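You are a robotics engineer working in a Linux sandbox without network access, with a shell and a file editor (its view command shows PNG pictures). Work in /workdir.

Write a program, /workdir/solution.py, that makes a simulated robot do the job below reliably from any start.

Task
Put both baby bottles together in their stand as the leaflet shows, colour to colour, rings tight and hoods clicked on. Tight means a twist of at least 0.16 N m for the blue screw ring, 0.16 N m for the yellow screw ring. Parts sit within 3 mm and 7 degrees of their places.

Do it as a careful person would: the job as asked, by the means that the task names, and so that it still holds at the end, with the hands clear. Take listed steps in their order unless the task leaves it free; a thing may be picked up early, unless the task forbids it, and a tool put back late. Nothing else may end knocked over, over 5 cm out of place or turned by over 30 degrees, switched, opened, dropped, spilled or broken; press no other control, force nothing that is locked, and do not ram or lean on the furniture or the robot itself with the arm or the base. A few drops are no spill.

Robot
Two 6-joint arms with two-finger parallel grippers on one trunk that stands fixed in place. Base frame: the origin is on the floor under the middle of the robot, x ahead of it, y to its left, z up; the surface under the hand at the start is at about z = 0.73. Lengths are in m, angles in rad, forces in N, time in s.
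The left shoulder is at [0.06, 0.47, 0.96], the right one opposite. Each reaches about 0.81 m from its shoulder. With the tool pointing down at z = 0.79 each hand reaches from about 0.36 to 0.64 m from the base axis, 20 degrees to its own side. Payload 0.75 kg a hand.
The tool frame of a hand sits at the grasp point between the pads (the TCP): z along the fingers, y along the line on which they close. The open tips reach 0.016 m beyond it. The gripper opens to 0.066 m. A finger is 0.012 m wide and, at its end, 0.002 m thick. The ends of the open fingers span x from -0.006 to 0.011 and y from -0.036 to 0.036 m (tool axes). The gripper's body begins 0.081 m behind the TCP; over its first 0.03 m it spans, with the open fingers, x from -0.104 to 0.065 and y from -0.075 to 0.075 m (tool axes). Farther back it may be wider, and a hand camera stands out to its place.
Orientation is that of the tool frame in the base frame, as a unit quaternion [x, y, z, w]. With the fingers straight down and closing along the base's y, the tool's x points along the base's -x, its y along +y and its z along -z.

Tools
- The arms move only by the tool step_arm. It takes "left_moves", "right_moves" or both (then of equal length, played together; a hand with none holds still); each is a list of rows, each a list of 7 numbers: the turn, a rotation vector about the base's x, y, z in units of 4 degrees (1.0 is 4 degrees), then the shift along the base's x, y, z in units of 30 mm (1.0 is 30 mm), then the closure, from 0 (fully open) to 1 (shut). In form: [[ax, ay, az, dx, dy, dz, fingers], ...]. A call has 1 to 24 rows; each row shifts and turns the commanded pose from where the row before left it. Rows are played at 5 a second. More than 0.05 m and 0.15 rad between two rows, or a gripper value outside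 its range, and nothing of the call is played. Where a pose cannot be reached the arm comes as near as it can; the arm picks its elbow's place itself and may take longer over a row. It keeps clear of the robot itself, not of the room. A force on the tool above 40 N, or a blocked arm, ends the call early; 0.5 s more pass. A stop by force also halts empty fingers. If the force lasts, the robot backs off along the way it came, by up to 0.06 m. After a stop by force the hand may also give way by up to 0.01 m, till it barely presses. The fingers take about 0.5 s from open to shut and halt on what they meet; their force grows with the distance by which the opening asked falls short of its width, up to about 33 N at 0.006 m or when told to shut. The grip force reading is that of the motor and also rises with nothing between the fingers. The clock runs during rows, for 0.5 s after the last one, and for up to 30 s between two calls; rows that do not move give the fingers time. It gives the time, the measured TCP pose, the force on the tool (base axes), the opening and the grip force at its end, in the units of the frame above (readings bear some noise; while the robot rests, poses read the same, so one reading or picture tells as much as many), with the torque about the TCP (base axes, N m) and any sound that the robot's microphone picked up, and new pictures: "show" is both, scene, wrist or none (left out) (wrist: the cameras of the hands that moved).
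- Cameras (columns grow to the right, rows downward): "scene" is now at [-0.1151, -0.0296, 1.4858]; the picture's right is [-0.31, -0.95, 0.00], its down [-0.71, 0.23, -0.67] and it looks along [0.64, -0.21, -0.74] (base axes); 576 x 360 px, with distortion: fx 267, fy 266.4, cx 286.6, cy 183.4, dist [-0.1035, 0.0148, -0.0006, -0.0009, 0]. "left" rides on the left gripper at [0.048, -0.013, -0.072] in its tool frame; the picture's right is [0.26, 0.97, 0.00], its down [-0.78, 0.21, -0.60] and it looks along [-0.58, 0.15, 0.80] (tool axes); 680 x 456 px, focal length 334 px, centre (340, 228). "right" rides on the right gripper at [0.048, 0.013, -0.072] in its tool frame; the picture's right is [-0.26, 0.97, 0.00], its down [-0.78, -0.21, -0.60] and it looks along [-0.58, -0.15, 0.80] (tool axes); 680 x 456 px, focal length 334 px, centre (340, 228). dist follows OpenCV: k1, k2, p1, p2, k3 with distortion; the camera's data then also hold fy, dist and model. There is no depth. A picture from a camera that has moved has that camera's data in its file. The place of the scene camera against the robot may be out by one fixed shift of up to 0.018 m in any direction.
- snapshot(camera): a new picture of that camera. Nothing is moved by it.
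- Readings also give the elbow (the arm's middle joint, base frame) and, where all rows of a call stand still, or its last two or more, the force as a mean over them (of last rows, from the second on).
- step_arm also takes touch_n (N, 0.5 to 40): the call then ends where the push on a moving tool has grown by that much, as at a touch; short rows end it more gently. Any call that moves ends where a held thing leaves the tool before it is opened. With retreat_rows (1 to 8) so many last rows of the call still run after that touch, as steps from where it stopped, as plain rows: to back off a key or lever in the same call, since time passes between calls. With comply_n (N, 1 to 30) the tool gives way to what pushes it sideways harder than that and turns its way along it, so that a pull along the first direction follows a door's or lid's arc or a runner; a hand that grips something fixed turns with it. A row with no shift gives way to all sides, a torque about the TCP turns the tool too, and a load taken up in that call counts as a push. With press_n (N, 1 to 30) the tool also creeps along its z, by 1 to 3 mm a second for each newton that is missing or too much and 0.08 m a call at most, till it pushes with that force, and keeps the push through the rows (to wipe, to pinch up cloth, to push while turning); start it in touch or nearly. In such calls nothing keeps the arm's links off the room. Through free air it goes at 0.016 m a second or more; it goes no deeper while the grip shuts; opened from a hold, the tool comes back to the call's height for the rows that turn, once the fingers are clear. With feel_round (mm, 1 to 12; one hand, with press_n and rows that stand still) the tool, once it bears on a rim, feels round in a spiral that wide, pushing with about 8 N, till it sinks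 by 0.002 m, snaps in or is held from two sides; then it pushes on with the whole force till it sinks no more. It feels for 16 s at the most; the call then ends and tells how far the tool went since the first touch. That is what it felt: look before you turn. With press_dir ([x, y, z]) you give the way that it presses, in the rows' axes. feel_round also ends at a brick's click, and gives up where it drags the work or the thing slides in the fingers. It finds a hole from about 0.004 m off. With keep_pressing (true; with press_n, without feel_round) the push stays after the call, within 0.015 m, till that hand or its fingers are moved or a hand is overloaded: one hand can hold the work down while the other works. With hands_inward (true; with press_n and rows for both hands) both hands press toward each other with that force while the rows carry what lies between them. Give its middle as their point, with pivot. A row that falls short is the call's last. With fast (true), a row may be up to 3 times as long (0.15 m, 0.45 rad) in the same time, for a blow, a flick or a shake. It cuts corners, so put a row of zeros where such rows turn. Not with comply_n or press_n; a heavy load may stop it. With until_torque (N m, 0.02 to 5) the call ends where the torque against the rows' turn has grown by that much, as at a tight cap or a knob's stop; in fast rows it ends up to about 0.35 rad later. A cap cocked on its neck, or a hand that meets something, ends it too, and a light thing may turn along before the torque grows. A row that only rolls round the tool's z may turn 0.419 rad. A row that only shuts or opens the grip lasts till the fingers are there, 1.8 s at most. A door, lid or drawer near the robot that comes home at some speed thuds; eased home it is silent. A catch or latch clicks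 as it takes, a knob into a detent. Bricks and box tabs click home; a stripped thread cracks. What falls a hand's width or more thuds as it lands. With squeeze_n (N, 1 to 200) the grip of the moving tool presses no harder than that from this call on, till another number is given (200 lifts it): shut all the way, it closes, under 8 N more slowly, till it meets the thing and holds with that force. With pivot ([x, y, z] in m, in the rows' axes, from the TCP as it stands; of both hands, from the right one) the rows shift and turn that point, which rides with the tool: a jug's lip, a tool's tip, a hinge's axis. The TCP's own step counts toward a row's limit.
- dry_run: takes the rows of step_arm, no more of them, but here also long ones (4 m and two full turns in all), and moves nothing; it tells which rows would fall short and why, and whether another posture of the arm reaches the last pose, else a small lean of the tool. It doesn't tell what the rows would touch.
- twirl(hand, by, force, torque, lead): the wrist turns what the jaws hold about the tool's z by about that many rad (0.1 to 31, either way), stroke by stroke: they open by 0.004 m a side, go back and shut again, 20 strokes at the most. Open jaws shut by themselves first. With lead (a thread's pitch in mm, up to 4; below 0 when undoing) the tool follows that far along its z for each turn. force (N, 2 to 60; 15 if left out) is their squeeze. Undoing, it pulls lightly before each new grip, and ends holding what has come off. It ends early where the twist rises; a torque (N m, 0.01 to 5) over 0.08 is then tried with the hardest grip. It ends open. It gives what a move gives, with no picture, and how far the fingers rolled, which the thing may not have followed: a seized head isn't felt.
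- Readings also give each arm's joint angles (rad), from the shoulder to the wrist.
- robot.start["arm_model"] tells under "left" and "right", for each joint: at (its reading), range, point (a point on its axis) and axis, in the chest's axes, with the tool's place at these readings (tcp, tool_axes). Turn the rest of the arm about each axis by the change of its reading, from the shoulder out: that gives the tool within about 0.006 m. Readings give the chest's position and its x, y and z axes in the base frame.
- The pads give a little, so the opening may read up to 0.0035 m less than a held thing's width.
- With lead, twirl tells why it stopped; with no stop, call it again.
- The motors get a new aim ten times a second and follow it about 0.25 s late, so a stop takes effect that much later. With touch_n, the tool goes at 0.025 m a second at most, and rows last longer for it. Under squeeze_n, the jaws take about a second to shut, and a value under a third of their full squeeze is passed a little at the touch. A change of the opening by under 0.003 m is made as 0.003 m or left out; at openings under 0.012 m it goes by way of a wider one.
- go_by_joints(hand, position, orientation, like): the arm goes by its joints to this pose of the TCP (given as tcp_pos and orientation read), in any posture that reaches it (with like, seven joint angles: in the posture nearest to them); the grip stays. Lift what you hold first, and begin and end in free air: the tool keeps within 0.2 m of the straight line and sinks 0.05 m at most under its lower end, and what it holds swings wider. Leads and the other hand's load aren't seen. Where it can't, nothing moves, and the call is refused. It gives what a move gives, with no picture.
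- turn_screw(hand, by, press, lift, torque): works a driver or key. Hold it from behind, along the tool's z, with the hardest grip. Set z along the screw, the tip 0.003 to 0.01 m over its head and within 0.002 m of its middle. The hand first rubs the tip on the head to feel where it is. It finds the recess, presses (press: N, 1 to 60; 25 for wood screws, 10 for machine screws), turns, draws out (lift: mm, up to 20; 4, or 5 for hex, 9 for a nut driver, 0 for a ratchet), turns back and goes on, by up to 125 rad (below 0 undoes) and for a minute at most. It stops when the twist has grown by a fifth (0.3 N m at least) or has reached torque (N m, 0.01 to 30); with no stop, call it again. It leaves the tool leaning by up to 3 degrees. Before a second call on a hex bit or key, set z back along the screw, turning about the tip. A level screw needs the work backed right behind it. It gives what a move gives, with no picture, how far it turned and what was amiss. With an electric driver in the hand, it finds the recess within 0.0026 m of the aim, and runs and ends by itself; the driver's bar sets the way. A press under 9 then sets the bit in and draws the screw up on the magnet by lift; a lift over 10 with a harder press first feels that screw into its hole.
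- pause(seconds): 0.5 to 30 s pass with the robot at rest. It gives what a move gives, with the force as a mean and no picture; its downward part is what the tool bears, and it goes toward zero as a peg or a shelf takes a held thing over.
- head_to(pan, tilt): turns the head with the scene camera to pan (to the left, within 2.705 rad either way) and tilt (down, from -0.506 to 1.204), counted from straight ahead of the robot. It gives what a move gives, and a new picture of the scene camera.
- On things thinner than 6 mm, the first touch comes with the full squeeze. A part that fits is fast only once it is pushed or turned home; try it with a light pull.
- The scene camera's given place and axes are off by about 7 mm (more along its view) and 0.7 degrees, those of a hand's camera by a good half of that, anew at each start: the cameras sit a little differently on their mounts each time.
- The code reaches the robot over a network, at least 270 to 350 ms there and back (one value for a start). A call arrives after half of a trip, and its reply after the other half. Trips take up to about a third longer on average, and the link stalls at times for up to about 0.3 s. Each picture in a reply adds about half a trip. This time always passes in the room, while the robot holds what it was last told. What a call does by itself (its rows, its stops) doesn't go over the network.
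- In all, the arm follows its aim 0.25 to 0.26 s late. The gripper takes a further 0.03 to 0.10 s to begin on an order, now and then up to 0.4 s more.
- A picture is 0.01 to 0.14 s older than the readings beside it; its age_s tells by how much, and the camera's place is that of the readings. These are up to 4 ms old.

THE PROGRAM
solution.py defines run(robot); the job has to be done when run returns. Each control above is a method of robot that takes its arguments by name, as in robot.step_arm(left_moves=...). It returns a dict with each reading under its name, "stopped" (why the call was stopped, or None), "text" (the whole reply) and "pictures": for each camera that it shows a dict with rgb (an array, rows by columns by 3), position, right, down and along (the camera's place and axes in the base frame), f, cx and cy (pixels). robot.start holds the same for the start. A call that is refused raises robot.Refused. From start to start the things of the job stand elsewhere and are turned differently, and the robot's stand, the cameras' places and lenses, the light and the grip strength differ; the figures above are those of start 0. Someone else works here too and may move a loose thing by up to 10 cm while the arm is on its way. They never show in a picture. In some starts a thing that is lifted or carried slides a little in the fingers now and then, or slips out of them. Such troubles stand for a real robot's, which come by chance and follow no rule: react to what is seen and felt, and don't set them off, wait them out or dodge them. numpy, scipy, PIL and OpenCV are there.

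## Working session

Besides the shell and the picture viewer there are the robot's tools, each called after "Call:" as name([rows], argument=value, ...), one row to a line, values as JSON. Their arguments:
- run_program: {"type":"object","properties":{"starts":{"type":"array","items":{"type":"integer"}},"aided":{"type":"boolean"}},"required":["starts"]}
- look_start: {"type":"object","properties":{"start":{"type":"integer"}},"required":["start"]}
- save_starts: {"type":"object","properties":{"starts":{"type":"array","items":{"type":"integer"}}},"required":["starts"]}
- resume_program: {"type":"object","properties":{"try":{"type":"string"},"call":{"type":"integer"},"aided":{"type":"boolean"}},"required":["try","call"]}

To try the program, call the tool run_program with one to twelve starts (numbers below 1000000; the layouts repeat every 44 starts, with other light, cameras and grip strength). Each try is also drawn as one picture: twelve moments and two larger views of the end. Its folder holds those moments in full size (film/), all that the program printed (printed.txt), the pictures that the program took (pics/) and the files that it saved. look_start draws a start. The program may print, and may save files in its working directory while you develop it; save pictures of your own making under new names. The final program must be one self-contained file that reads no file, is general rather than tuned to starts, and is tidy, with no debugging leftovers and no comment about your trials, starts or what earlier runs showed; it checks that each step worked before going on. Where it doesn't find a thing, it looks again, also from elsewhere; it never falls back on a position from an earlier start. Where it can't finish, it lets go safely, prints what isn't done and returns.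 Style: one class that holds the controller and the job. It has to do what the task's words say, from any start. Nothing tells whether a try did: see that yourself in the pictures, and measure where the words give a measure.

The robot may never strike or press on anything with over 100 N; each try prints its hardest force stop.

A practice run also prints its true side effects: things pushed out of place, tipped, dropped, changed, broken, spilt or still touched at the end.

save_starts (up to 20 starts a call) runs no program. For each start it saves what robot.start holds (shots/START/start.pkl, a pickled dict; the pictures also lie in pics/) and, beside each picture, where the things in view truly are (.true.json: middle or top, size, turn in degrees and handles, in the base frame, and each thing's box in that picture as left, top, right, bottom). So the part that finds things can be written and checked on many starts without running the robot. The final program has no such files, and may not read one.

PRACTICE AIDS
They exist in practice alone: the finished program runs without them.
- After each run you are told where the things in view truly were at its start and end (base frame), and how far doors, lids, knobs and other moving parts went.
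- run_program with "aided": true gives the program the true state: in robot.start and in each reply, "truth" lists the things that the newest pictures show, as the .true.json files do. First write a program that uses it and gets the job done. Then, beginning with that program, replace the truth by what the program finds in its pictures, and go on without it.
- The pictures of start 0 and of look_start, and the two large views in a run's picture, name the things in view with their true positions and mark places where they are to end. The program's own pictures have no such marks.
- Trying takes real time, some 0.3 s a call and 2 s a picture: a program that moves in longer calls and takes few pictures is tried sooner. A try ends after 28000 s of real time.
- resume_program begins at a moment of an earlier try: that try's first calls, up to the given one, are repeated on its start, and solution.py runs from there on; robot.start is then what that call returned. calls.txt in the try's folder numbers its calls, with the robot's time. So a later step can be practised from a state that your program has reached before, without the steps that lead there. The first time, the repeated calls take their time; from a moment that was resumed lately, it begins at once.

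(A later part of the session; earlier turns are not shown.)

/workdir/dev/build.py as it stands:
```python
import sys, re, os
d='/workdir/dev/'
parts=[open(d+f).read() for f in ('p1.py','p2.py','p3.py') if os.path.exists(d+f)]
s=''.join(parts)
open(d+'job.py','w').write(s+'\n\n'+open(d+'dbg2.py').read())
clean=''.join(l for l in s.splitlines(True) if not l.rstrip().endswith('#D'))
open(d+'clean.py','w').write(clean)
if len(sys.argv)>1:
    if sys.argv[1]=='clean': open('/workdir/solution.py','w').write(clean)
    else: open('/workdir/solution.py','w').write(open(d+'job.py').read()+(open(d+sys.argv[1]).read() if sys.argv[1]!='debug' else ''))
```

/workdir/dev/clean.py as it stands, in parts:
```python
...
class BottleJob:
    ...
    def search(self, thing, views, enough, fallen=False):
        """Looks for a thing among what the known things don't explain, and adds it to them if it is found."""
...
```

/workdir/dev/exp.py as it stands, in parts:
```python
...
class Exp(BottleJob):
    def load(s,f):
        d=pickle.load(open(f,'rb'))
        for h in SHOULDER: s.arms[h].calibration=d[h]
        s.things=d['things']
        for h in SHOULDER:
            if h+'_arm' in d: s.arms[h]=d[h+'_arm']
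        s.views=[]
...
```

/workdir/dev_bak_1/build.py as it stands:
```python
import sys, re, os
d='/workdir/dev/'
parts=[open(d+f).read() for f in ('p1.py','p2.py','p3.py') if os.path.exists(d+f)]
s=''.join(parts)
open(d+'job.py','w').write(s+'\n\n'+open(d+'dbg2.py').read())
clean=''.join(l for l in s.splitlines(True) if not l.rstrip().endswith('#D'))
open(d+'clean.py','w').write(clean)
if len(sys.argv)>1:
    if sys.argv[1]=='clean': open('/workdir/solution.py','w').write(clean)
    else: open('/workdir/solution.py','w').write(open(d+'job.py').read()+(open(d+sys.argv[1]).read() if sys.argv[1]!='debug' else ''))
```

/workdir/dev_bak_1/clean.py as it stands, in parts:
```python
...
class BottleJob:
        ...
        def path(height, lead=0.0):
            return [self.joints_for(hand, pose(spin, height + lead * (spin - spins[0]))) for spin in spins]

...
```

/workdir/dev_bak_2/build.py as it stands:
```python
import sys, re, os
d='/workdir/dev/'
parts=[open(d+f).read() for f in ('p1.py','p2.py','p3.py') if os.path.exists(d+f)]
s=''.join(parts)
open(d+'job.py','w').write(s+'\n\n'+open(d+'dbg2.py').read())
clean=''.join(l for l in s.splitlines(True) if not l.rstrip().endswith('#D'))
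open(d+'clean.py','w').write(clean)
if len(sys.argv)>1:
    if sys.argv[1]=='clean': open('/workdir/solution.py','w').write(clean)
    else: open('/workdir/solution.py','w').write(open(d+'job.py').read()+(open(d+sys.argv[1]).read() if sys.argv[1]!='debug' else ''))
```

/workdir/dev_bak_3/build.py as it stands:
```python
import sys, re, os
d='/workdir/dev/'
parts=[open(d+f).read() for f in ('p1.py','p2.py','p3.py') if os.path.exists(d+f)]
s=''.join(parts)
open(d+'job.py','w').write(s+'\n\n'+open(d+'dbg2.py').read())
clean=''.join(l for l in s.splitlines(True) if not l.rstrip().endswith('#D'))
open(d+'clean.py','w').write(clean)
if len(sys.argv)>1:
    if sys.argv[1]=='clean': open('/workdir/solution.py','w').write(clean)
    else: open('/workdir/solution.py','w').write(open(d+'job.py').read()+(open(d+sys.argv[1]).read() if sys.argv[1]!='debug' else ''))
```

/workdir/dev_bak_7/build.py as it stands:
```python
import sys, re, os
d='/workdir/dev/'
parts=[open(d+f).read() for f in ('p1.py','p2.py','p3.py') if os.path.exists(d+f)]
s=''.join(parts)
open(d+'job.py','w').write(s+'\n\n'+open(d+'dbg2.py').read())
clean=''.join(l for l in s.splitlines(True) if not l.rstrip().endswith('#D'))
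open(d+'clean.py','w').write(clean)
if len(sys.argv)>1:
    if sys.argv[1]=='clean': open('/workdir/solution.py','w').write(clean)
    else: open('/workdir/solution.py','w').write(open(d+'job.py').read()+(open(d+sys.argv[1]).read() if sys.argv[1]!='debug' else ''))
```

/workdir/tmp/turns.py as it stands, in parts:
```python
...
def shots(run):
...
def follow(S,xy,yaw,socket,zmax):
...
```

```bash
cd /workdir && python3 dev/build.py clean && md5sum solution.py
```

```text
973d868c004ea9f7a4c189ef6bbf7c4e  solution.py
```

```bash
cd /workdir && cat > tmp/z0.py <<'E'
import glob,re
for f in sorted(glob.glob('runs/*/notes.txt')):
    rings=[]; cur=None
    for l in open(f):
        if l.startswith('=='):
            cur=[] if 'tighten' in l else None
            if cur is not None: rings.append((l.split()[3],cur))
        m=re.search(r'TRUE z ([\d.]+) rel (\d+)',l)
        if cur is not None and m: cur.append((float(m[1]),int(m[2]),l.strip().split()[0],l))
    for col,r in rings:
        if len(r)<6: continue
        tot=0; prev=r[0][1]; lo,hi=0,9; seq=[]
        for z,rel,kind,l in r:
            tot+=(prev-rel+120)%360-120; prev=rel
            if kind in('count','stroke','look','ring') or 'off [' in l:
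                seq.append(f'{tot}:{z*1000-840:.0f}')
                if 20<tot<680: lo=max(lo,z-.0005+tot/120000); hi=min(hi,z+.0005+tot/120000)
        print(f[5:-10],col,'end',tot,f'z0 {lo*1000:.2f}..{hi*1000:.2f}',' '.join(seq)[:150])
E
python3 tmp/z0.py
```

```text
033_start0 blue end 870 z0 854.86..855.17 0:15 0:15 201:13 403:12 606:10 807:9 870:9
033_start0 yellow end 864 z0 854.87..855.18 0:15 0:15 202:13 404:12 606:10 805:9 863:9 864:9
033_start1 blue end 870 z0 854.86..854.98 0:15 0:15 135:14 270:13 403:12 538:10 672:9 806:9 870:9
033_start1 yellow end 870 z0 854.87..855.19 0:15 0:15 203:13 404:12 606:10 808:9 870:9
033_start13 blue end 861 z0 854.91..855.19 0:15 0:15 203:13 407:12 409:12 409:12 609:10 810:9 861:9
033_start2 blue end 857 z0 854.81..855.12 0:15 0:15 157:14 314:12 472:11 628:10 785:9 857:9
033_start2 yellow end 865 z0 854.87..855.19 0:15 0:15 203:13 404:12 608:10 809:9 865:9
035_start5 blue end 868 z0 854.59..855.50 0:15 0:15 120:14 242:13 365:12 487:11 611:10 732:9 850:9 868:9
035_start5 yellow end 870 z0 854.83..855.16 0:15 0:15 199:13 399:12 599:10 798:9 870:9
037_start0 blue end 861 z0 854.80..855.14 0:15 0:15 197:13 396:12 595:10 793:9 861:9
037_start0 yellow end 868 z0 854.83..855.16 0:15 0:15 199:13 400:12 599:10 800:9 868:9
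037_start20 blue end 838 z0 854.78..855.05 0:15 0:15 153:14 306:12 458:11 612:10 766:9 838:9
037_start20 yellow end 863 z0 854.82..855.16 0:15 0:15 199:13 398:12 597:10 795:9 863:9
037_start41 blue end 859 z0 854.82..855.16 0:15 0:15 199:13 398:12 598:10 794:9 859:9
037_start41 yellow end 860 z0 854.83..855.17 0:15 0:15 200:13 400:12 601:10 799:9 860:9
037_start7 blue end 867 z0 854.93..855.06 0:15 0:15 137:14 273:13 411:12 547:10 684:9 820:9 867:9
037_start7 yellow end 867 z0 854.82..855.16 0:15 0:15 199:13 398:12 597:10 795:9 866:9 866:9 866:9 867:9
038_start21 blue end 720 z0 854.92..855.06 0:15 0:15 137:14 273:13 410:12 547:10 686:9 720:9
038_start27 blue end 867 z0 854.93..855.07 0:15 0:15 138:14 274:13 412:12 549:10 689:9 824:9 867:9
038_start27 yellow end 864 z0 854.83..855.17 0:15 0:15 200:13 400:12 601:10 799:9 864:9
038_start34 blue end 869 z0 854.83..855.16 0:15 0:15 199:13 399:12 598:10 798:9 869:9
038_start34 yellow end 868 z0 854.83..855.16 0:15 0:15 199:13 399:12 598:10 798:9 868:9
038_start38 blue end 723 z0 854.94..855.02 0:15 0:15 62:14 74:14 74:14 86:14 86:14 150:14 210:13 273:13 335:12 395:12 456:11 442:11 442:11 487:11 533:11 581:10 627:10 674:9 723:9 723:9
038_start38 yellow end 733 z0 854.58..855.52 0:15 0:15 122:14 243:13 366:12 488:11 610:10 733:9 733:9
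038_start42 blue end 865 z0 854.84..855.18 0:15 0:15 202:13 401:12 603:10 801:9 865:9
038_start42 yellow end 863 z0 854.83..855.16 0:15 0:15 199:13 399:12 599:10 798:9 863:9
038_start9 blue end 861 z0 854.80..855.01 0:15 0:15 91:14 181:13 273:13 365:12 457:11 546:10 636:10 727:9 817:9 861:9
038_start9 yellow end 725 z0 854.91..855.01 0:15 0:15 109:14 216:13 327:12 435:11 541:10 649:10 725:9
042_start38 blue end 631 z0 854.30..854.52 0:14 0:14 92:14 183:13 275:12 362:11 456:11 543:10 635:9 631:9
043_start38 blue end 789 z0 854.10..854.50 0:14 0:14 60:14 120:13 182:13 243:12 303:12 362:11 424:11 486:10 547:10 609:9 672:9 732:9 732:9 732:9 732:9 732:9 789:9
045_start21 blue end 837 z0 854.77..855.03 0:15 0:15 152:14 304:12 458:11 611:10 765:9 837:9
045_start21 yellow end 868 z0 854.87..855.18 0:15 0:15 202:13 404:12 602:10 803:9 868:9
045_start28 blue end 745 z0 854.82..855.03 0:15 0:15 93:14 184:13 275:13 366:12 456:11 546:10 638:10 730:9 745:9
045_start28 yellow end 713 z0 854.81..855.16 0:15 0:15 199:13 397:12 596:10 713:9
045_start38 blue end 870 z0 854.58..854.99 0:15 0:15 60:14 120:14 181:13 242:13 299:12 363:12 425:11 486:11 547:10 610:10 674:9 738:9 802:9 862:9 870:9
045_start38 yellow end 716 z0 854.79..855.13 0:15 0:15 196:13 395:12 595:10 716:9
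045_start9 blue end 724 z0 854.88..855.00 0:15 0:15 106:14 214:13 325:12 433:11 540:10 646:10 724:9
045_start9 yellow end 823 z0 854.95..855.07 0:15 0:15 -2:15 -2:15 104:14 212:13 319:12 428:11 534:11 641:10 750:9 823:9 823:9
046_start28 yellow end 865 z0 854.82..855.16 0:15 0:15 199:13 398:12 597:10 793:9
053_start28 yellow end 681 z0 854.82..855.16 0:15 0:15 199:13 398:12 597:10 681:9
058_start28 blue end 862 z0 854.83..855.02 0:15 92:14 183:13 275:13 367:12 457:11 548:10 640:10 730:9 818:9 862:9
058_start28 yellow end 865 z0 854.82..855.16 0:15 199:13 398:12 596:10 792:9 865:9
058_start9 blue end 788 z0 854.97..855.07 0:15 105:14 213:13 321:12 429:11 536:11 643:10 750:9 815:9 801:9 788:9
059_start21 blue end 866 z0 854.95..855.03 0:15 152:14 304:12 455:11 608:10 712:9 684:9 639:10 714:9 714:9 669:9 654:10 800:9 854:9 772:9 727:9 863:9 863:9 743:9 728:9 867:9 816:9 788:9 856:9 7
059_start21 yellow end 859 z0 854.81..855.16 0:15 199:13 397:12 595:10 787:9 859:9
059_start9 blue end 850 z0 854.95..855.06 0:15 107:14 213:13 320:12 427:11 534:11 641:10 710:9 648:10 589:10 694:9 795:9 850:9
059_start9 yellow end 864 z0 854.95..855.07 0:15 107:14 213:13 321:12 428:11 534:11 641:10 747:9 840:9 864:9
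060_start17 blue end 851 z0 854.89..855.04 0:15 91:14 185:13 279:13 372:12 465:11 557:10 647:10 738:9 822:9 851:9
060_start17 yellow end 840 z0 854.81..855.15 0:15 198:13 397:12 594:10 787:9 840:9
060_start4 blue end 856 z0 854.92..855.12 0:15 145:14 290:13 435:11 580:10 725:9 846:9 856:9
060_start4 yellow end 858 z0 854.57..855.03 0:15 184:13 368:12 550:10 704:9 855:9 858:9
060_start8 blue end 732 z0 854.58..855.52 0:15 122:14 244:13 366:12 489:11 610:10 732:9 732:9 731:9 731:9 732:9
060_start8 yellow end 856 z0 854.79..855.14 0:15 197:13 395:12 589:10 784:9 856:9
064_start10 blue end 862 z0 854.98..855.07 0:15 107:14 213:13 321:12 429:11 537:11 644:10 701:9 807:9 862:9
064_start10 yellow end 862 z0 854.96..855.07 0:15 107:14 214:13 322:12 428:11 535:11 643:10 700:9 805:9 862:9
064_start11 blue end 863 z0 854.97..855.07 0:15 107:14 214:13 321:12 428:11 536:11 644:10 700:9 802:9 863:9
064_start11 yellow end 866 z0 854.82..855.16 0:15 199:13 398:12 597:10 693:9 866:9 866:9
076_start11 blue end 858 z0 854.96..855.07 0:15 106:14 213:13 320:12 428:11 535:11 642:10 692:9 786:9 855:9 858:9
```

```bash
cd /workdir && cat > tmp/turns3.py <<'E'
import sys,glob,re,json,pickle; sys.path.insert(0,'/workdir/tmp')
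import numpy as np
from turns import shots, follow
for f in sorted(glob.glob('runs/*/notes.txt')):
    run=f[:-10]; no=int(run[5:8]); start=int(run.split('start')[1])
    if no not in (33,35,37,38,45,60,64,76): continue
    first={}; cur=None
    for l in open(f):
        if l.startswith('=='): cur=l.split()[3] if 'tighten' in l else None
        m=re.search(r'TRUE z ([\d.]+) rel (\d+)',l)
        if cur and m and cur not in first and float(m[1])>0.8545: first[cur]=int(m[2])
    T={}
    for g in glob.glob(f'shots/{start}/pics/*.true.json'):
        d=json.load(open(g)); d=d if isinstance(d,list) else d.get('things',d)
        for t in d: T[t['name']]=t
    try: S=shots('/workdir/'+run)
    except Exception as e: print(run,e); continue
    for col,dy in (('blue',.055),('yellow',-.055)):
        try:
            b,r,s=T[col+' baby bottle'],T[col+' screw ring'],T['bottle stand']
            socket=np.array(s['centre'][:2])+[0,dy]
            a,l1=follow(S,np.array(b['centre'][:2]),b['yaw'],socket,0.85); c,l2=follow(S,np.array(r['centre'][:2]),r['yaw'],socket,0.80)
            print(run[5:],col,'error',round((c-a-first[col]+180)%360-180),l1,'|',l2)
        except Exception as e: print(run[5:],col,'-',repr(e)[:40])
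E
python3 tmp/turns3.py; grep -ln "until_torque\|twirl" dev/*.py runs/0*/solution.py | tr '\n' ' '
```

```text
033_start0 blue - TypeError("unsupported operand type(s) f
033_start0 yellow - TypeError("unsupported operand type(s) f
033_start1 blue - TypeError("unsupported operand type(s) f
033_start1 yellow - TypeError("unsupported operand type(s) f
033_start13 blue - TypeError("unsupported operand type(s) f
033_start13 yellow - TypeError("unsupported operand type(s) f
033_start2 blue - TypeError("unsupported operand type(s) f
033_start2 yellow - TypeError("unsupported operand type(s) f
035_start0 blue - TypeError("unsupported operand type(s) f
035_start0 yellow - TypeError("unsupported operand type(s) f
035_start13 blue - TypeError("unsupported operand type(s) f
035_start13 yellow - TypeError("unsupported operand type(s) f
035_start41 blue - TypeError("unsupported operand type(s) f
035_start41 yellow - TypeError("unsupported operand type(s) f
035_start5 blue - TypeError("unsupported operand type(s) f
035_start5 yellow - TypeError("unsupported operand type(s) f
037_start0 blue - TypeError("unsupported operand type(s) f
037_start0 yellow - TypeError("unsupported operand type(s) f
037_start20 blue - TypeError("unsupported operand type(s) f
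037_start20 yellow - TypeError("unsupported operand type(s) f
037_start41 blue - TypeError("unsupported operand type(s) f
037_start41 yellow - TypeError("unsupported operand type(s) f
037_start7 blue - TypeError("unsupported operand type(s) f
037_start7 yellow - TypeError("unsupported operand type(s) f
038_start21 blue - TypeError("unsupported operand type(s) f
038_start21 yellow - TypeError("unsupported operand type(s) f
038_start27 blue - TypeError("unsupported operand type(s) f
038_start27 yellow - TypeError("unsupported operand type(s) f
038_start34 blue - TypeError("unsupported operand type(s) f
038_start34 yellow - TypeError("unsupported operand type(s) f
038_start38 blue - TypeError("unsupported operand type(s) f
038_start38 yellow - TypeError("unsupported operand type(s) f
038_start42 blue - TypeError("unsupported operand type(s) f
038_start42 yellow - TypeError("unsupported operand type(s) f
038_start9 blue - TypeError("unsupported operand type(s) f
038_start9 yellow - TypeError("unsupported operand type(s) f
045_start21 blue - TypeError("unsupported operand type(s) f
045_start21 yellow - TypeError("unsupported operand type(s) f
045_start28 blue - TypeError("unsupported operand type(s) f
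045_start28 yellow - TypeError("unsupported operand type(s) f
045_start38 blue - TypeError("unsupported operand type(s) f
045_start38 yellow - TypeError("unsupported operand type(s) f
045_start9 blue - TypeError("unsupported operand type(s) f
045_start9 yellow - TypeError("unsupported operand type(s) f
060_start17 blue - TypeError("unsupported operand type(s) f
060_start17 yellow - TypeError("unsupported operand type(s) f
060_start4 blue - TypeError("unsupported operand type(s) f
060_start4 yellow - TypeError("unsupported operand type(s) f
060_start8 blue - TypeError("unsupported operand type(s) f
060_start8 yellow - TypeError("unsupported operand type(s) f
064_start10 blue error -4  87->99 |  229->242 264->280
064_start10 yellow error 0  129->140 |  414->416 438->440 470->484
064_start11 blue error 0  119->129 |  259->284
064_start11 yellow error 2  164->175 |  405->407 434->447
076_start11 blue - TypeError("unsupported operand type(s) f
076_start11 yellow - TypeError("unsupported operand type(s) f
dev/r_k1.py runs/020_start13/solution.py runs/025_start13/solution.py runs/067_start102/solution.py 
```

```bash
cd /workdir; for n in 067 068 069 070 071 072 073; do echo "## $n"; cat runs/${n}_start*/printed.txt | sed 's/ ring \[.*\] F/ F/; s/bottle \[[^]]*\]//' | cut -c1-120 | head -26; done; cat dev/r_k1.py | head -30
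```

```text
## 067
stroke left 0.2 138.6
at 690 688.0 calls 75 255
pass 1 255 calls 75
  by 139 (0->138)  from 688 total 715 spin 111  F [-7.9, 5.6, 26.7] T 0.31
  by 30 (99->128)  from 715 total 715 spin 31  F [-7.9, 4.9, 26.5] T 0.37
  by -8 (129->122)  from 715 total 715 spin -6  F [8.0, -8.1, 37.0] T -0.33
  by -8 (121->114)  from 715 total 715 spin -8  F [6.7, -5.9, 32.0] T -0.41
  by -8 (113->106)  from 715 total 715 spin -8  F [7.1, -5.7, 30.8] T -0.34
  by -15 (105->91)  from 715 total 714 spin -14  F [6.3, -6.8, 29.2] T -0.39
  by -30 (90->61)  from 714 total 715 spin -31  F [4.7, -5.2, 31.0] T -0.37
  by -30 (60->30)  from 715 total 715 spin -30  F [-4.6, 5.5, 25.2] T -0.36
  by -30 (139->110)  from 715 total 714 spin -27  F [7.1, -8.2, 34.7] T -0.46
  by -30 (109->79)  from 714 total 714 spin -31  F [8.5, -7.1, 30.5] T -0.38
  by -30 (79->49)  from 714 total 714 spin -30  F [-3.4, 4.1, 25.0] T -0.37
  by -30 (49->19)  from 714 total 715 spin -31  F [-5.4, 8.2, 29.8] T -0.38
locked
## 068
stroke left 0.2 138.6
  by 30 press 0 from 716 total 715 spin 30  tb 95 t111  F [3.9, -5.3, 7.5] T 0.14
  by 30 press 0 from 715 total 715 spin 30  tb 95 t000  F [-2.7, 3.4, 4.1] T 0.12
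  by -30 press 0 from 715 total 715 spin -29  tb 95 t000  F [-6.8, 7.8, 1.4] T -0.11
  by -30 press 0 from 715 total 715 spin -30  tb 95 t000  F [-7.2, 8.5, 3.2] T -0.13
  by 30 press 3 from 715 total 715 spin 29  tb 95 t000  F [5.3, -5.6, 10.2] T 0.2
  by 30 press 3 from 715 total 715 spin 30  tb 95 t000  F [1.2, -0.8, 7.1] T 0.17
  by -30 press 3 from 715 total 715 spin -29  tb 95 t000  F [-5.2, 7.2, 5.8] T -0.1
  by -30 press 3 from 715 total 715 spin -30  tb 95 t000  F [-6.8, 7.4, 5.3] T -0.14
  by 30 press 6 from 715 total 716 spin 28  tb 94 t000  F [3.6, -4.8, 12.6] T 0.18
  by 30 press 6 from 716 total 716 spin 30  tb 94 t111  F [-2.4, 2.8, 10.0] T 0.13
  by -30 press 6 from 716 total 715 spin -28  tb 95 t000  F [-3.8, 5.0, 8.3] T -0.17
  by -30 press 6 from 715 total 715 spin -30  tb 95 t000  F [-3.9, 6.1, 8.9] T -0.19
  by 30 press 9 from 715 total 715 spin 29  tb 95 t000  F [4.1, -4.3, 14.3] T 0.17
  by 30 press 9 from 715 total 715 spin 30  tb 95 t000  F [5.4, -4.8, 14.6] T 0.18
  by -30 press 9 from 715 total 715 spin -29  tb 95 t000  F [-4.5, 5.9, 13.5] T -0.25
  by -30 press 9 from 715 total 715 spin -30  tb 95 t000  F [-4.7, 6.1, 12.4] T -0.19
  by 30 press 12 from 715 total 715 spin 29  tb 95 t000  F [2.8, -3.2, 16.9] T 0.25
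  by 30 press 12 from 715 total 715 spin 30  tb 95 t000  F [2.0, -2.4, 16.3] T 0.22
  by -30 press 12 from 715 total 715 spin -29  tb 95 t000  F [-3.1, 3.2, 16.2] T -0.28
  by -30 press 12 from 715 total 715 spin -30  tb 95 t000  F [-2.7, 5.6, 14.8] T -0.28
## 069
stroke left 0.2 138.6
stack [0.45204145 0.04866343 0.74870857]
found True [ 0.0039538   0.00058482 -0.00110302]
miss [ 0.00417401 -0.0030541   0.00239669]
miss [-0.00047446 -0.00059827  0.00224007]
width 0.0528 total 715 spin 0 tb 95 t000 ring [0.45, 0.042, 0.86] teat [0.45, 0.042, 0.878] 
[0.    0.    0.    0.    0.    0.    0.    0.    0.    0.    0.    0.    0.    0.047 0.045 0.043 0.041 0.039 0.033 0.025
stack [0.451768   0.04807124 0.74878106]
width 0.0465 total 715 spin 0 tb 95 t000 ring [0.45, 0.041, 0.86] teat [0.449, 0.04, 0.878] 
calls 37
2.0 total 716 spin 0 tb 95 t000 [1.2, 1.2, 4.0] [-0.07, 0.13, 0.05] [-1.1, 1.5, 0.8] [-0.03, 0.0, -0.12]
4.0 total 718 spin 0 tb 95 t000 [0.0, 0.1, 3.4] [0.0, -0.02, 0.08] [-1.2, 0.6, 0.0] [0.04, 0.04, -0.12]
6.0 total 720 spin 0 tb 95 t000 [-4.9, -5.3, 2.2] [0.15, 0.0, 0.1] [-1.7, 0.6, 0.5] [0.06, -0.04, -0.1]
8.0 total 722 spin 0 tb 95 t000 [-3.4, -2.1, 2.8] [0.09, 0.12, 0.07] [-1.2, 1.6, 0.4] [-0.01, -0.04, -0.07]
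10.0 total 724 spin 0 tb 95 t000 [-2.5, -4.7, 0.9] [0.01, -0.2, 0.09] [-1.9, -0.5, 1.2] [0.18, -0.02, -0.08]
12.0 total 726 spin 0 tb 95 t000 [-5.4, -6.8, 3.1] [-0.04, -0.06, 0.12] [-0.4, 0.4, 0.3] [0.03, 0.07, -0.09]
14.0 total 728 spin 0 tb 95 t000 [-5.3, -6.8, 2.8] [0.11, 0.01, 0.08] [-0.8, 1.0, -0.3] [-0.03, -0.01, -0.03]
16.0 total 730 spin 0 tb 95 t000 [-4.0, -7.9, 3.0] [0.14, 0.14, 0.07] [-1.1, 0.3, 0.6] [0.0, -0.07, -0.02]
18.0 total 732 spin 0 tb 95 t000 [-4.7, -7.9, 4.3] [0.15, 0.06, 0.08] [-0.6, 0.8, 0.0] [-0.11, 0.01, -0.06]
20.0 total 734 spin 0 tb 95 t000 [-5.0, -8.5, 2.6] [0.15, 0.15, 0.09] [0.3, 0.5, 0.8] [-0.1, -0.04, -0.04]
22.0 total 736 spin 0 tb 95 t000 [-4.1, -6.4, 3.0] [-0.01, -0.12, 0.14] [-0.8, -0.4, 1.0] [0.19, -0.03, -0.06]
24.0 total 738 spin 0 tb 95 t000 [-5.8, -8.2, 3.4] [0.18, 0.08, 0.1] [-1.7, 0.9, 0.7] [-0.14, 0.05, -0.01]
26.0 total 740 spin 0 tb 95 t000 [-4.8, -8.1, 3.8] [0.12, 0.14, 0.12] [-0.4, 0.7, 0.3] [-0.1, -0.01, -0.01]
28.0 total 742 spin 0 tb 95 t000 [-4.4, -6.6, 3.4] [-0.03, -0.04, 0.09] [0.3, -0.3, 0.6] [0.06, 0.02, -0.06]
30.0 total 744 spin 0 tb 95 t000 [-4.7, -7.2, 3.6] [0.01, -0.04, 0.13] [-0.7, 0.1, 1.0] [0.03, 0.02, -0.03]
32.0 total 746 spin 0 tb 95 t000 [-5.4, -7.8, 3.6] [-0.03, -0.02, 0.11] [-0.8, 0.1, 1.3] [0.13, 0.0, -0.05]
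## 070
by 3 p 20 total 715 b -131 tb 95 t111 z [0.848, 0.871] 0.86 teat [0.854, 0.903] [3.2, 4.5, 23.0] 0.29 -0.15
by 3 p 20 total 718 b -131 tb 95 t111 z [0.848, 0.871] 0.86 teat [0.854, 0.904] [0.8, 1.1, 21.3] 0.09 -0.04
by 3 p 20 total 721 b -131 tb 95 t111 z [0.848, 0.871] 0.86 teat [0.854, 0.904] [-1.3, -2.2, 22.1] 0.12 0.0
by 3 p 20 total 724 b -131 tb 95 t111 z [0.848, 0.871] 0.86 teat [0.854, 0.904] [-2.0, -3.7, 21.9] 0.13 0.06
by -3 p 20 total 722 b -131 tb 95 t111 z [0.848, 0.871] 0.86 teat [0.854, 0.903] [0.9, 1.3, 24.5] -0.15 0.08
by -3 p 20 total 719 b -131 tb 95 t111 z [0.848, 0.87] 0.859 teat [0.854, 0.903] [4.4, 6.9, 26.6] -0.17 0.13
by -3 p 20 total 715 b -131 tb 95 t000 z [0.848, 0.87] 0.859 teat [0.854, 0.903] [5.6, 7.9, 26.7] -0.15 0.06
by -3 p 20 total 713 b -131 tb 95 t000 z [0.849, 0.87] 0.859 teat [0.854, 0.903] [4.1, 6.6, 27.1] -0.17 0.08
by 3 p 0 total 716 b -130 tb 95 t000 z [0.849, 0.87] 0.86 teat [0.854, 0.903] [-1.5, -0.8, 2.4] 0.06 -0.09
by 3 p 0 total 719 b -130 tb 95 t000 z [0.849, 0.87] 0.86 teat [0.854, 0.903] [-2.7, -4.2, 0.7] 0.08 -0.07
by 3 p 0 total 722 b -130 tb 94 t000 z [0.849, 0.87] 0.859 teat [0.854, 0.903] [-5.3, -6.1, 0.9] 0.1 -0.06
by 3 p 0 total 725 b -130 tb 94 t000 z [0.849, 0.87] 0.859 teat [0.854, 0.903] [-5.2, -7.6, 1.8] 0.08 -0.08
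by -3 p 0 total 722 b -130 tb 95 t000 z [0.849, 0.87] 0.859 teat [0.854, 0.903] [-0.5, 1.5, 3.2] -0.11 0.02
by -3 p 0 total 719 b -130 tb 95 t000 z [0.849, 0.87] 0.859 teat [0.854, 0.903] [1.4, 2.4, 6.4] -0.09 0.09
by -3 p 0 total 716 b -130 tb 95 t000 z [0.849, 0.87] 0.86 teat [0.854, 0.903] [1.9, 3.9, 4.7] -0.07 0.04
by -3 p 0 total 713 b -130 tb 95 t000 z [0.849, 0.87] 0.86 teat [0.854, 0.903] [3.5, 4.5, 6.4] -0.09 0.06
by 3 p 10 total 716 b -130 tb 95 t000 z [0.849, 0.87] 0.859 teat [0.854, 0.903] [-0.4, 1.0, 11.3] 0.07 -0.12
by 3 p 10 total 719 b -130 tb 95 t111 z [0.849, 0.87] 0.859 teat [0.854, 0.903] [3.4, 3.2, 13.8] 0.08 -0.04
by 3 p 10 total 722 b -130 tb 95 t111 z [0.849, 0.87] 0.859 teat [0.854, 0.903] [-1.0, -2.4, 12.7] 0.05 -0.01
by 3 p 10 total 725 b -130 tb 95 t111 z [0.849, 0.87] 0.859 teat [0.854, 0.903] [-1.6, -1.8, 12.1] 0.11 0.0
by -3 p 10 total 722 b -130 tb 95 t111 z [0.849, 0.87] 0.859 teat [0.854, 0.903] [1.8, 3.6, 14.6] -0.11 0.1
by -3 p 10 total 719 b -130 tb 95 t000 z [0.849, 0.87] 0.859 teat [0.854, 0.903] [2.6, 3.9, 14.7] -0.1 0.07
by -3 p 10 total 716 b -130 tb 95 t000 z [0.849, 0.87] 0.859 teat [0.854, 0.903] [2.8, 4.4, 15.0] -0.12 0.06
by -3 p 10 total 713 b -130 tb 95 t000 z [0.849, 0.87] 0.859 teat [0.854, 0.903] [2.9, 4.3, 14.2] -0.1 0.08
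by 3 p 26 total 716 b -130 tb 95 t111 z [0.848, 0.871] 0.86 teat [0.853, 0.904] [4.5, 5.7, 31.2] 0.06 0.04
by 3 p 26 total 719 b -130 tb 95 t111 z [0.848, 0.871] 0.86 teat [0.854, 0.904] [2.4, 2.9, 32.0] 0.07 0.04
## 071
stroke left 0.2 138.6
  by 0 press 0 from 552 total 552 spin 0  tb 95 t111  F [-8.1, 8.9, 1.9] T -0.06
  by 0 press 16 from 552 total 552 spin 0  tb 96 t000  F [-1.2, 2.7, 20.6] T -0.07
  by 15 press 16 from 552 total 567 spin 0  tb 95 t000  F [4.2, -4.8, 22.0] T 0.13
  by 15 press 16 from 567 total 582 spin 0  tb 95 t000  F [4.9, -5.2, 20.5] T 0.1
  by 15 press 16 from 582 total 596 spin 1  tb 96 t000  F [5.6, -4.3, 21.2] T 0.13
  by 15 press 16 from 596 total 612 spin 0  tb 96 t000  F [4.7, -5.6, 21.1] T 0.13
  by 15 press 16 from 612 total 627 spin 0  tb 95 t000  F [3.9, -5.7, 20.1] T 0.07
  by 15 press 16 from 627 total 643 spin 0  tb 95 t111  F [-3.1, 1.5, 18.4] T 0.11
  by 15 press 16 from 643 total 658 spin 0  tb 95 t000  F [-4.6, 1.9, 18.4] T 0.1
  by 15 press 16 from 658 total 673 spin 1  tb 96 t000  F [-5.7, 3.3, 17.7] T 0.12
  by 15 press 16 from 673 total 688 spin 0  tb 95 t000  F [-5.7, 3.8, 19.9] T 0.12
  by 0 press 0 from 688 total 688 spin 0  tb 95 t000  F [-4.3, 5.2, 2.7] T -0.07
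  by 0 press 10 from 688 total 689 spin 0  tb 95 t000  F [3.7, -4.6, 16.1] T -0.01
  by 8 press 10 from 689 total 695 spin 1  tb 96 t000  F [5.1, -5.4, 16.5] T 0.13
  by 8 press 10 from 695 total 702 spin 0  tb 96 t000  F [4.7, -3.6, 16.5] T 0.11
  by 8 press 10 from 702 total 710 spin 0  tb 95 t000  F [3.5, -4.4, 16.0] T 0.09
  by 8 press 10 from 710 total 718 spin 0  tb 95 t000  F [4.5, -4.9, 16.4] T 0.11
  by 8 press 10 from 718 total 725 spin 0  tb 95 t000  F [4.9, -3.3, 16.5] T 0.12
  by 8 press 10 from 725 total 732 spin 1  tb 96 t000  F [5.0, -4.2, 15.7] T 0.12
  by 8 press 10 from 732 total 739 spin 0  tb 96 t000  F [3.5, -3.6, 16.6] T 0.09
  by 8 press 10 from 739 total 747 spin 0  tb 95 t000  F [3.8, -4.5, 15.0] T 0.1
  by 8 press 10 from 747 total 754 spin 0  tb 95 t000  F [2.3, -1.5, 15.8] T 0.1
  by 8 press 10 from 754 total 761 spin 1  tb 96 t000  F [1.2, -0.6, 15.0] T 0.09
  by 8 press 10 from 761 total 768 spin 0  tb 95 t000  F [-1.2, 0.0, 15.7] T 0.12
  by 8 press 10 from 768 total 775 spin 1  tb 96 t000  F [-3.6, 2.3, 14.5] T 0.13
## 072
stroke left 0.2 138.6
t23 test after nothing: moved 1 total 716 spin -13 tb 95 t222 ring [0.447, 0.043, 0.86] teat [0.446, 0.043, 0.879]  -0.4
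   drop total 716 spin 0 tb 95 t000 ring [0.449, 0.042, 0.86] teat [0.449, 0.042, 0.878] 
t74 test after drop: moved 1 total 716 spin -15 tb 95 t111 ring [0.448, 0.043, 0.859] teat [0.447, 0.043, 0.878]  -0.38
   press_top total 716 spin 11 tb 88 t000 ring [0.467, 0.016, 0.86] teat [0.467, 0.016, 0.879] 
   press_top the stand isn't where it was
t191 test after press_top: moved 0 total 715 spin -1 tb 88 t333 ring [0.466, 0.021, 0.86] teat [0.465, 0.022, 0.879]  -0
   w 0.0
   nipple total 715 spin -5 tb 89 t000 ring [0.464, 0.0, 0.86] teat [0.465, 0.0, 0.878] 
   nipple the stand isn't where it was
t251 test after nipple: moved 0 total 715 spin 0 tb 89 t000 ring [0.464, 0.0, 0.86] teat [0.465, 0.0, 0.878]  -0.08
   w 0.0
   dome 100 0 total 715 spin 0 tb 89 t000 ring [0.464, 0.0, 0.86] teat [0.465, 0.0, 0.878] 
   dome 70 0 total 715 spin 0 tb 89 t000 ring [0.464, 0.0, 0.86] teat [0.465, 0.0, 0.878] 
   dome 100 15 total 715 spin 0 tb 89 t000 ring [0.464, 0.0, 0.86] teat [0.465, 0.0, 0.878] 
   dome 70 15 total 715 spin 0 tb 89 t000 ring [0.464, 0.0, 0.86] teat [0.465, 0.0, 0.878] 
   dome total 715 spin 0 tb 89 t000 ring [0.464, 0.0, 0.86] teat [0.465, 0.0, 0.878] 
   dome the stand isn't where it was
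t289 test after dome: moved 0 total 715 spin 0 tb 89 t000 ring [0.464, 0.0, 0.86] teat [0.465, 0.0, 0.878]  -0.09
   rock total 715 spin 0 tb 89 t000 ring [0.464, 0.0, 0.86] teat [0.465, 0.0, 0.878] 
   rock total 716 spin -1 tb 88 t000 ring [0.464, -0.001, 0.86] teat [0.465, 0.0, 0.878] 
   rock the stand isn't where it was
t325 test after rock: moved 0 total 716 spin 0 tb 88 t000 ring [0.464, -0.001, 0.86] teat [0.465, 0.0, 0.878]  -0.08
## 073
stroke left 0.2 138.6
t18 test after nothing: moved 1 total 716 spin -13 tb 95 t111 ring [0.448, 0.043, 0.859] teat [0.447, 0.043, 0.878]  -0.
   w 0.0198 total 715 spin 0 tb 95 t000 ring [0.449, 0.042, 0.86] teat [0.45, 0.041, 0.879] 
   dome 100 0 total 715 spin 22 tb 88 t000 ring [0.447, 0.041, 0.86] teat [0.448, 0.041, 0.879] 
   dome 70 0 total 716 spin -26 tb 91 t000 ring [0.449, 0.04, 0.86] teat [0.45, 0.041, 0.878] 
   dome 100 15 total 715 spin 30 tb 91 t000 ring [0.447, 0.042, 0.859] teat [0.448, 0.042, 0.878] 
   dome 70 15 total 716 spin -29 tb 91 t000 ring [0.448, 0.043, 0.859] teat [0.45, 0.043, 0.878] 
   dome total 717 spin -3 tb 91 t111 ring [0.445, 0.041, 0.86] teat [0.445, 0.042, 0.879] 
t104 test after dome: moved 0 total 717 spin -14 tb 90 t111 ring [0.445, 0.044, 0.859] teat [0.445, 0.043, 0.878]  -0.37
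   w 0.0107
   nipple total 717 spin 0 tb 90 t000 ring [0.448, 0.042, 0.86] teat [0.447, 0.041, 0.878] 
t167 test after nipple: moved 0 total 717 spin -15 tb 89 t111 ring [0.446, 0.044, 0.859] teat [0.445, 0.043, 0.878]  -0.
   rock total 677 spin -25 tb 90 t111 ring [0.445, 0.043, 0.86] teat [0.444, 0.042, 0.878] 
   rock total 677 spin 0 tb 89 t000 ring [0.447, 0.042, 0.86] teat [0.447, 0.043, 0.878] 
t245 test after rock: moved -12 total 665 spin -1 tb 89 t111 ring [0.445, 0.044, 0.86] teat [0.445, 0.044, 0.878]  -0.16
  no lock
  no lock
def run(robot):
    import time
    t0 = time.time()
    J = rebuild(robot); X = harness(J); X.begin()
    pickle.dump({k: v for k, v in vars(J).items() if k not in ("robot", "reading")}, open("state.pkl", "wb"))
    while X.total < 680:
        X.grip(0); X.move(min(X.span, 690 - X.total), 23, 1); X.release()
    print('at 690', X.total, 'calls', J.calls, round(time.time() - t0))
    pickle.dump(({k: v for k, v in vars(J).items() if k not in ("robot", "reading")}, X.foot, X.at, X.total), open("state690.pkl", "wb"))
    def say(t): print(t.split(' tb')[0], t[t.index(' F '):], flush=True)
    n = 0
    while time.time() - t0 < 1250:
        n += 1; print('pass', n, round(time.time() - t0), 'calls', J.calls)
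        X.grip(0, n % 3 == 0)
        for k in range(3):
            say(X.move(X.span - X.at, until_torque=0.1))
            if X.stopped or abs(X.spin) > 20: break
            X.release(); X.grip(0, False)
        if X.span - X.at < 30: X.release(); X.grip(X.span - 40, False)
        say(X.move(30))
        for by in (-8, -8, -8, -15): say(X.move(by, pace=1))
        for k in range(6):
            if X.total < 695: break
            if X.at < min(X.span - 5, X.total - 685): X.release(); X.grip(X.span, False)
            say(X.move(-min(X.at, max(30, X.total - 685))))
        X.release()
        if X.total > 700: print('locked'); break
        if X.total < 675:
            X.grip(0, False); X.move(690 - X.total, 23, 1); X.release()
```

```bash
cd /workdir && sed -n 604,660p solution.py; sed -n 1114,1133p solution.py; grep -n "threads" solution.py; grep -h "turn \|by " runs/059_start21/notes.txt | sed -n '8,50p' | cut -c1-170
```

```text
    # Motion

    def command_for(self, hand, q, press=0.0):
        """The pose to ask for so that the soft joints rest at q and press down with that force."""
        give = jacobian(hand, q)[2] * press / STIFFNESS if press else 0
        return forward(hand, q - SAG - give)

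    def follow(self, hand, path, rest=0, press=0.0, **options):
        """Plays joint waypoints, then that many rows at rest."""
        arm, rows, most_turn = self.arms[hand], [], 0.44 if options.get("fast") else 0.145
        for q, force in zip(path, np.broadcast_to(press, len(path))):
            (p, axes), arm.aim = arm.aim, self.command_for(hand, q, force)
            row = np.r_[turn_of(arm.aim[1] @ axes.T), arm.aim[0] - p]
            count = 1 + int(max(np.linalg.norm(row[:3]) / most_turn, np.linalg.norm(row[3:]) / 0.048))
            rows += [[*(row / count / np.repeat([np.radians(4), 0.03], 3)).tolist(), arm.closure]] * count
        rows += [[0.0] * 6 + [arm.closure]] * rest
        for first in range(0, len(rows), 24):
            self.reading = self.robot.step_arm(**{hand + "_moves": rows[first:first + 24]}, **options)
            self.sounds += " ".join(line for line in self.reading["text"].splitlines() if line.startswith("heard"))
            if self.reading["stopped"] or "out of reach" in self.reading["text"]:
                arm.aim = forward(hand, self.joints(hand))
                raise RuntimeError(f"the {hand} arm stopped short: {self.reading['stopped'] or 'out of reach'}")

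    def grip(self, hand, closure, **options):
        self.arms[hand].closure = closure
        self.follow(hand, [], rest=1, **options)
        return self.reading[hand + "_gripper_width"]

    def trim(self, hand, pose, point=np.zeros(3), gain=1.0):
        """Takes the tool's miss of a pose as an error of the command; gives the miss at a point of the tool."""
        arm, (p, axes), (now, now_axes) = self.arms[hand], pose, self.tool(hand)
        miss = p + axes @ point - now - now_axes @ point
        rotation = turn_of(axes @ now_axes.T)
        rotation *= gain * (np.linalg.norm(rotation) > 0.012)
        arm.aim = arm.aim[0] - gain * miss + np.cross(rotation, axes @ point), turn(-rotation) @ arm.aim[1]
        return miss

    def settle(self, hand, pose, point=np.zeros(3), within=0.001, level=0.003):
        """Comes down to a pose, always the same way for the joints' friction, till a point of the tool is in place."""
        arm = self.arms[hand]
        p, axes = self.tool(hand, self.joints_for(hand, pose) - RUN_UP)
        back = p - pose[0] + HAND * (pose[1] - axes)[:, 2]
        start = pose[0] + 0.025 * back / back[2] + 0.01 * unit(np.cross(UP, pose[0] - SHOULDER[hand])), pose[1]
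        corner = pose[0] + 0.014 * back / back[2], pose[1]
        for attempt in range(5):
            path = self.line(hand, start, 0.015)
            self.follow(hand, path + path[-1:] + self.line(hand, corner, 0.004, start) + self.line(hand, pose, 0.0025, corner), 1)
            miss = self.trim(hand, pose, point, 0)
            askew = np.linalg.norm(turn_of(pose[1] @ self.tool(hand)[1].T))
            if np.linalg.norm(miss[:2]) < within and abs(miss[2]) < level and askew < 0.02:
                arm.aim = arm.aim[0] - miss[2] * UP, arm.aim[1]
                return
            self.trim(hand, pose, point, 0.7 if attempt else 1.0)
        if np.linalg.norm(miss) > 0.006:
            raise RuntimeError(f"the {hand} hand doesn't come to its place")

    def travel(self, hand, goal):
        return grips[i], (ends if holder else starts)[i], ends[i][0] is seat

    def plan_stroke(self, stack):
        """The hand, the grasp, the first heading and the span in degrees that turn a ring farthest with the least lean."""
        strokes = []
        for hand in self.arms:
            spins = bearing(hand, stack.p) + np.radians(np.arange(13, -14, -1) * ROW_TURN)
            for lean in np.arange(0, 0.85, 0.1):
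                grasp = grasp_of(HOLDS["collar"], lean)
                costs = np.array([self.effort(hand, compose((stack.p + RING_HOME * UP, about_z(spin)), grasp), 0.04,
                                              self.others(stack), lean ** 2 + 0.55) for spin in spins])
                able = np.flatnonzero(costs < np.inf)
                for run in np.split(able, np.flatnonzero(np.diff(able) > 1) + 1):
                    if len(run) > 6:
                        strokes.append((2 * lean ** 2 + 7 / len(run), hand, grasp, spins[run[0]], ROW_TURN * (len(run) - 1)))
        if not strokes:
            raise RuntimeError("no hand can turn the ring")
        return min(strokes, key=lambda stroke: stroke[0])[1:]

    # Handling
518:        self.threads = {colour: SimpleNamespace(turned=0.0, free_at=0.0, back_to=0.0, way=1, stalls=0, jams=0, running=[], twist=0.0,
1448:        stack, thread = self.stacks[colour], self.threads[colour]
      turn 2 F [6.2, -6.8, 21.8] T [0.12, 0.16, 0.15] want 22 press 16 count 652 rise 0.03 stalls 0
      turn 2 F [5.1, -6.7, 19.7] T [0.08, 0.19, 0.13] want 20 press 14 count 668 rise 0.01 stalls 0
      turn 2 F [4.8, -5.8, 16.3] T [0.08, 0.2, 0.12] want 17 press 11 count 683 rise 0.00 stalls 0
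      turn 2 F [2.8, -2.8, 13.2] T [0.09, 0.14, 0.11] want 15 press 9 count 698 rise -0.01 stalls 0
      turn 2 F [-2.0, 2.8, 14.5] T [-0.03, 0.06, 0.24] want 15 press 11 count 706 rise 0.12 stalls 1
      turn 2 F [-3.8, 3.6, 20.3] T [-0.14, -0.05, 0.29] want 21 press 17 count 706 rise 0.17 stalls 2
      turn 2 F [-5.8, 5.2, 24.4] T [-0.12, -0.11, 0.29] want 27 press 23 count 706 rise 0.17 stalls 3
      turn 2 F [-9.7, 9.0, 27.6] T [-0.1, -0.15, 0.34] want 30 press 28 count 706 rise 0.22 stalls 0
      turn -2 F [5.0, -4.4, 14.9] T [-0.06, 0.05, -0.23] want 15 press 10 count 700 rise 0.11 stalls 1
      turn -2 F [5.3, -4.9, 21.5] T [-0.01, 0.18, -0.23] want 22 press 17 count 685 rise 0.11 stalls 0
      turn -2 F [4.8, -5.2, 20.4] T [0.05, 0.16, -0.22] want 20 press 15 count 670 rise 0.10 stalls 0
      turn -2 F [4.9, -4.4, 21.8] T [-0.11, 0.22, -0.22] want 22 press 17 count 654 rise 0.10 stalls 0
      turn -2 F [6.2, -5.6, 22.5] T [0.03, 0.23, -0.25] want 22 press 17 count 646 rise 0.13 stalls 1
      turn -2 F [-3.1, 6.5, 23.7] T [-0.2, 0.01, -0.25] want 28 press 23 count 646 rise 0.13 stalls 2
      turn -2 F [-2.4, 7.4, 27.7] T [-0.1, 0.09, -0.35] want 29 press 26 count 646 rise 0.23 stalls 3
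      turn -2 F [-3.4, 8.8, 29.9] T [-0.13, 0.13, -0.32] want 30 press 28 count 646 rise 0.20 stalls 4
      turn -2 F [-5.3, 10.0, 31.5] T [-0.23, 0.16, -0.17] want 31 press 29 count 631 rise 0.05 stalls 0
      turn -2 F [-3.9, 9.0, 23.3] T [-0.22, 0.29, -0.14] want 22 press 20 count 616 rise 0.02 stalls 0
      turn -2 F [1.0, 0.9, 23.4] T [-0.12, 0.14, -0.13] want 22 press 17 count 602 rise 0.01 stalls 0
      turn -2 F [5.6, -5.3, 22.4] T [0.01, 0.17, -0.13] want 22 press 16 count 587 rise 0.01 stalls 0
      turn -2 F [5.2, -4.1, 21.3] T [0.08, 0.17, -0.14] want 22 press 16 count 572 rise 0.02 stalls 0
      turn 3 F [6.0, -4.4, 25.0] T [0.04, 0.09, 0.12] want 22 press 17 count 593 rise 0.00 stalls 0
      turn 2 F [5.2, -6.2, 22.2] T [0.06, 0.07, 0.14] want 22 press 15 count 608 rise 0.02 stalls 0
      turn 2 F [4.9, -4.4, 21.0] T [-0.02, 0.11, 0.12] want 22 press 15 count 623 rise 0.00 stalls 0
      turn 2 F [5.5, -5.7, 20.9] T [0.14, 0.14, 0.27] want 22 press 16 count 631 rise 0.15 stalls 1
      turn 2 F [7.6, -7.0, 25.7] T [-0.08, 0.05, 0.11] want 28 press 22 count 646 rise -0.01 stalls 0
      turn 2 F [0.2, -0.8, 20.2] T [-0.04, 0.0, 0.29] want 22 press 17 count 654 rise 0.17 stalls 1
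      turn 2 F [-1.4, 1.7, 23.1] T [-0.11, -0.07, 0.36] want 26 press 22 count 654 rise 0.24 stalls 2
      turn 2 F [-6.7, 5.0, 27.8] T [-0.21, -0.08, 0.41] want 29 press 27 count 654 rise 0.29 stalls 0
      turn -2 F [4.8, -4.7, 23.2] T [0.02, 0.17, -0.31] want 22 press 17 count 648 rise 0.19 stalls 1
      turn -2 F [6.8, -6.3, 28.4] T [-0.03, 0.15, -0.31] want 28 press 22 count 648 rise 0.19 stalls 2
      turn -2 F [7.3, -7.0, 29.9] T [-0.02, 0.22, -0.29] want 29 press 23 count 633 rise 0.17 stalls 0
      turn -2 F [4.8, -3.7, 20.4] T [0.04, 0.13, -0.23] want 22 press 16 count 625 rise 0.11 stalls 1
      turn -2 F [6.2, -6.0, 27.0] T [0.13, 0.11, -0.28] want 28 press 22 count 625 rise 0.16 stalls 2
      turn -2 F [-2.0, 4.3, 24.5] T [-0.15, -0.11, -0.2] want 29 press 23 count 610 rise 0.08 stalls 0
      turn -2 F [-2.5, 6.3, 20.9] T [-0.04, 0.19, -0.26] want 22 press 19 count 602 rise 0.14 stalls 1
      turn -2 F [-4.1, 8.5, 27.0] T [-0.07, 0.01, -0.26] want 28 press 25 count 587 rise 0.14 stalls 0
      turn -2 F [-4.3, 7.2, 22.1] T [-0.15, 0.2, -0.25] want 22 press 20 count 579 rise 0.13 stalls 1
      turn -2 F [-6.1, 10.2, 27.1] T [-0.27, 0.07, -0.31] want 28 press 26 count 579 rise 0.19 stalls 2
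      turn -2 F [6.5, -6.0, 25.5] T [0.04, 0.21, -0.27] want 29 press 18 count 581 rise 0.15 stalls 3
      turn -2 F [8.2, -7.5, 30.4] T [0.05, 0.16, -0.32] want 30 press 24 count 581 rise 0.20 stalls 4
      turn -2 F [8.6, -8.1, 30.0] T [0.08, 0.19, -0.3] want 31 press 24 count 581 rise 0.18 stalls 5
      turn -2 F [6.4, -5.3, 32.3] T [0.1, 0.01, -0.3] want 32 press 26 count 581 rise 0.18 stalls 6
```

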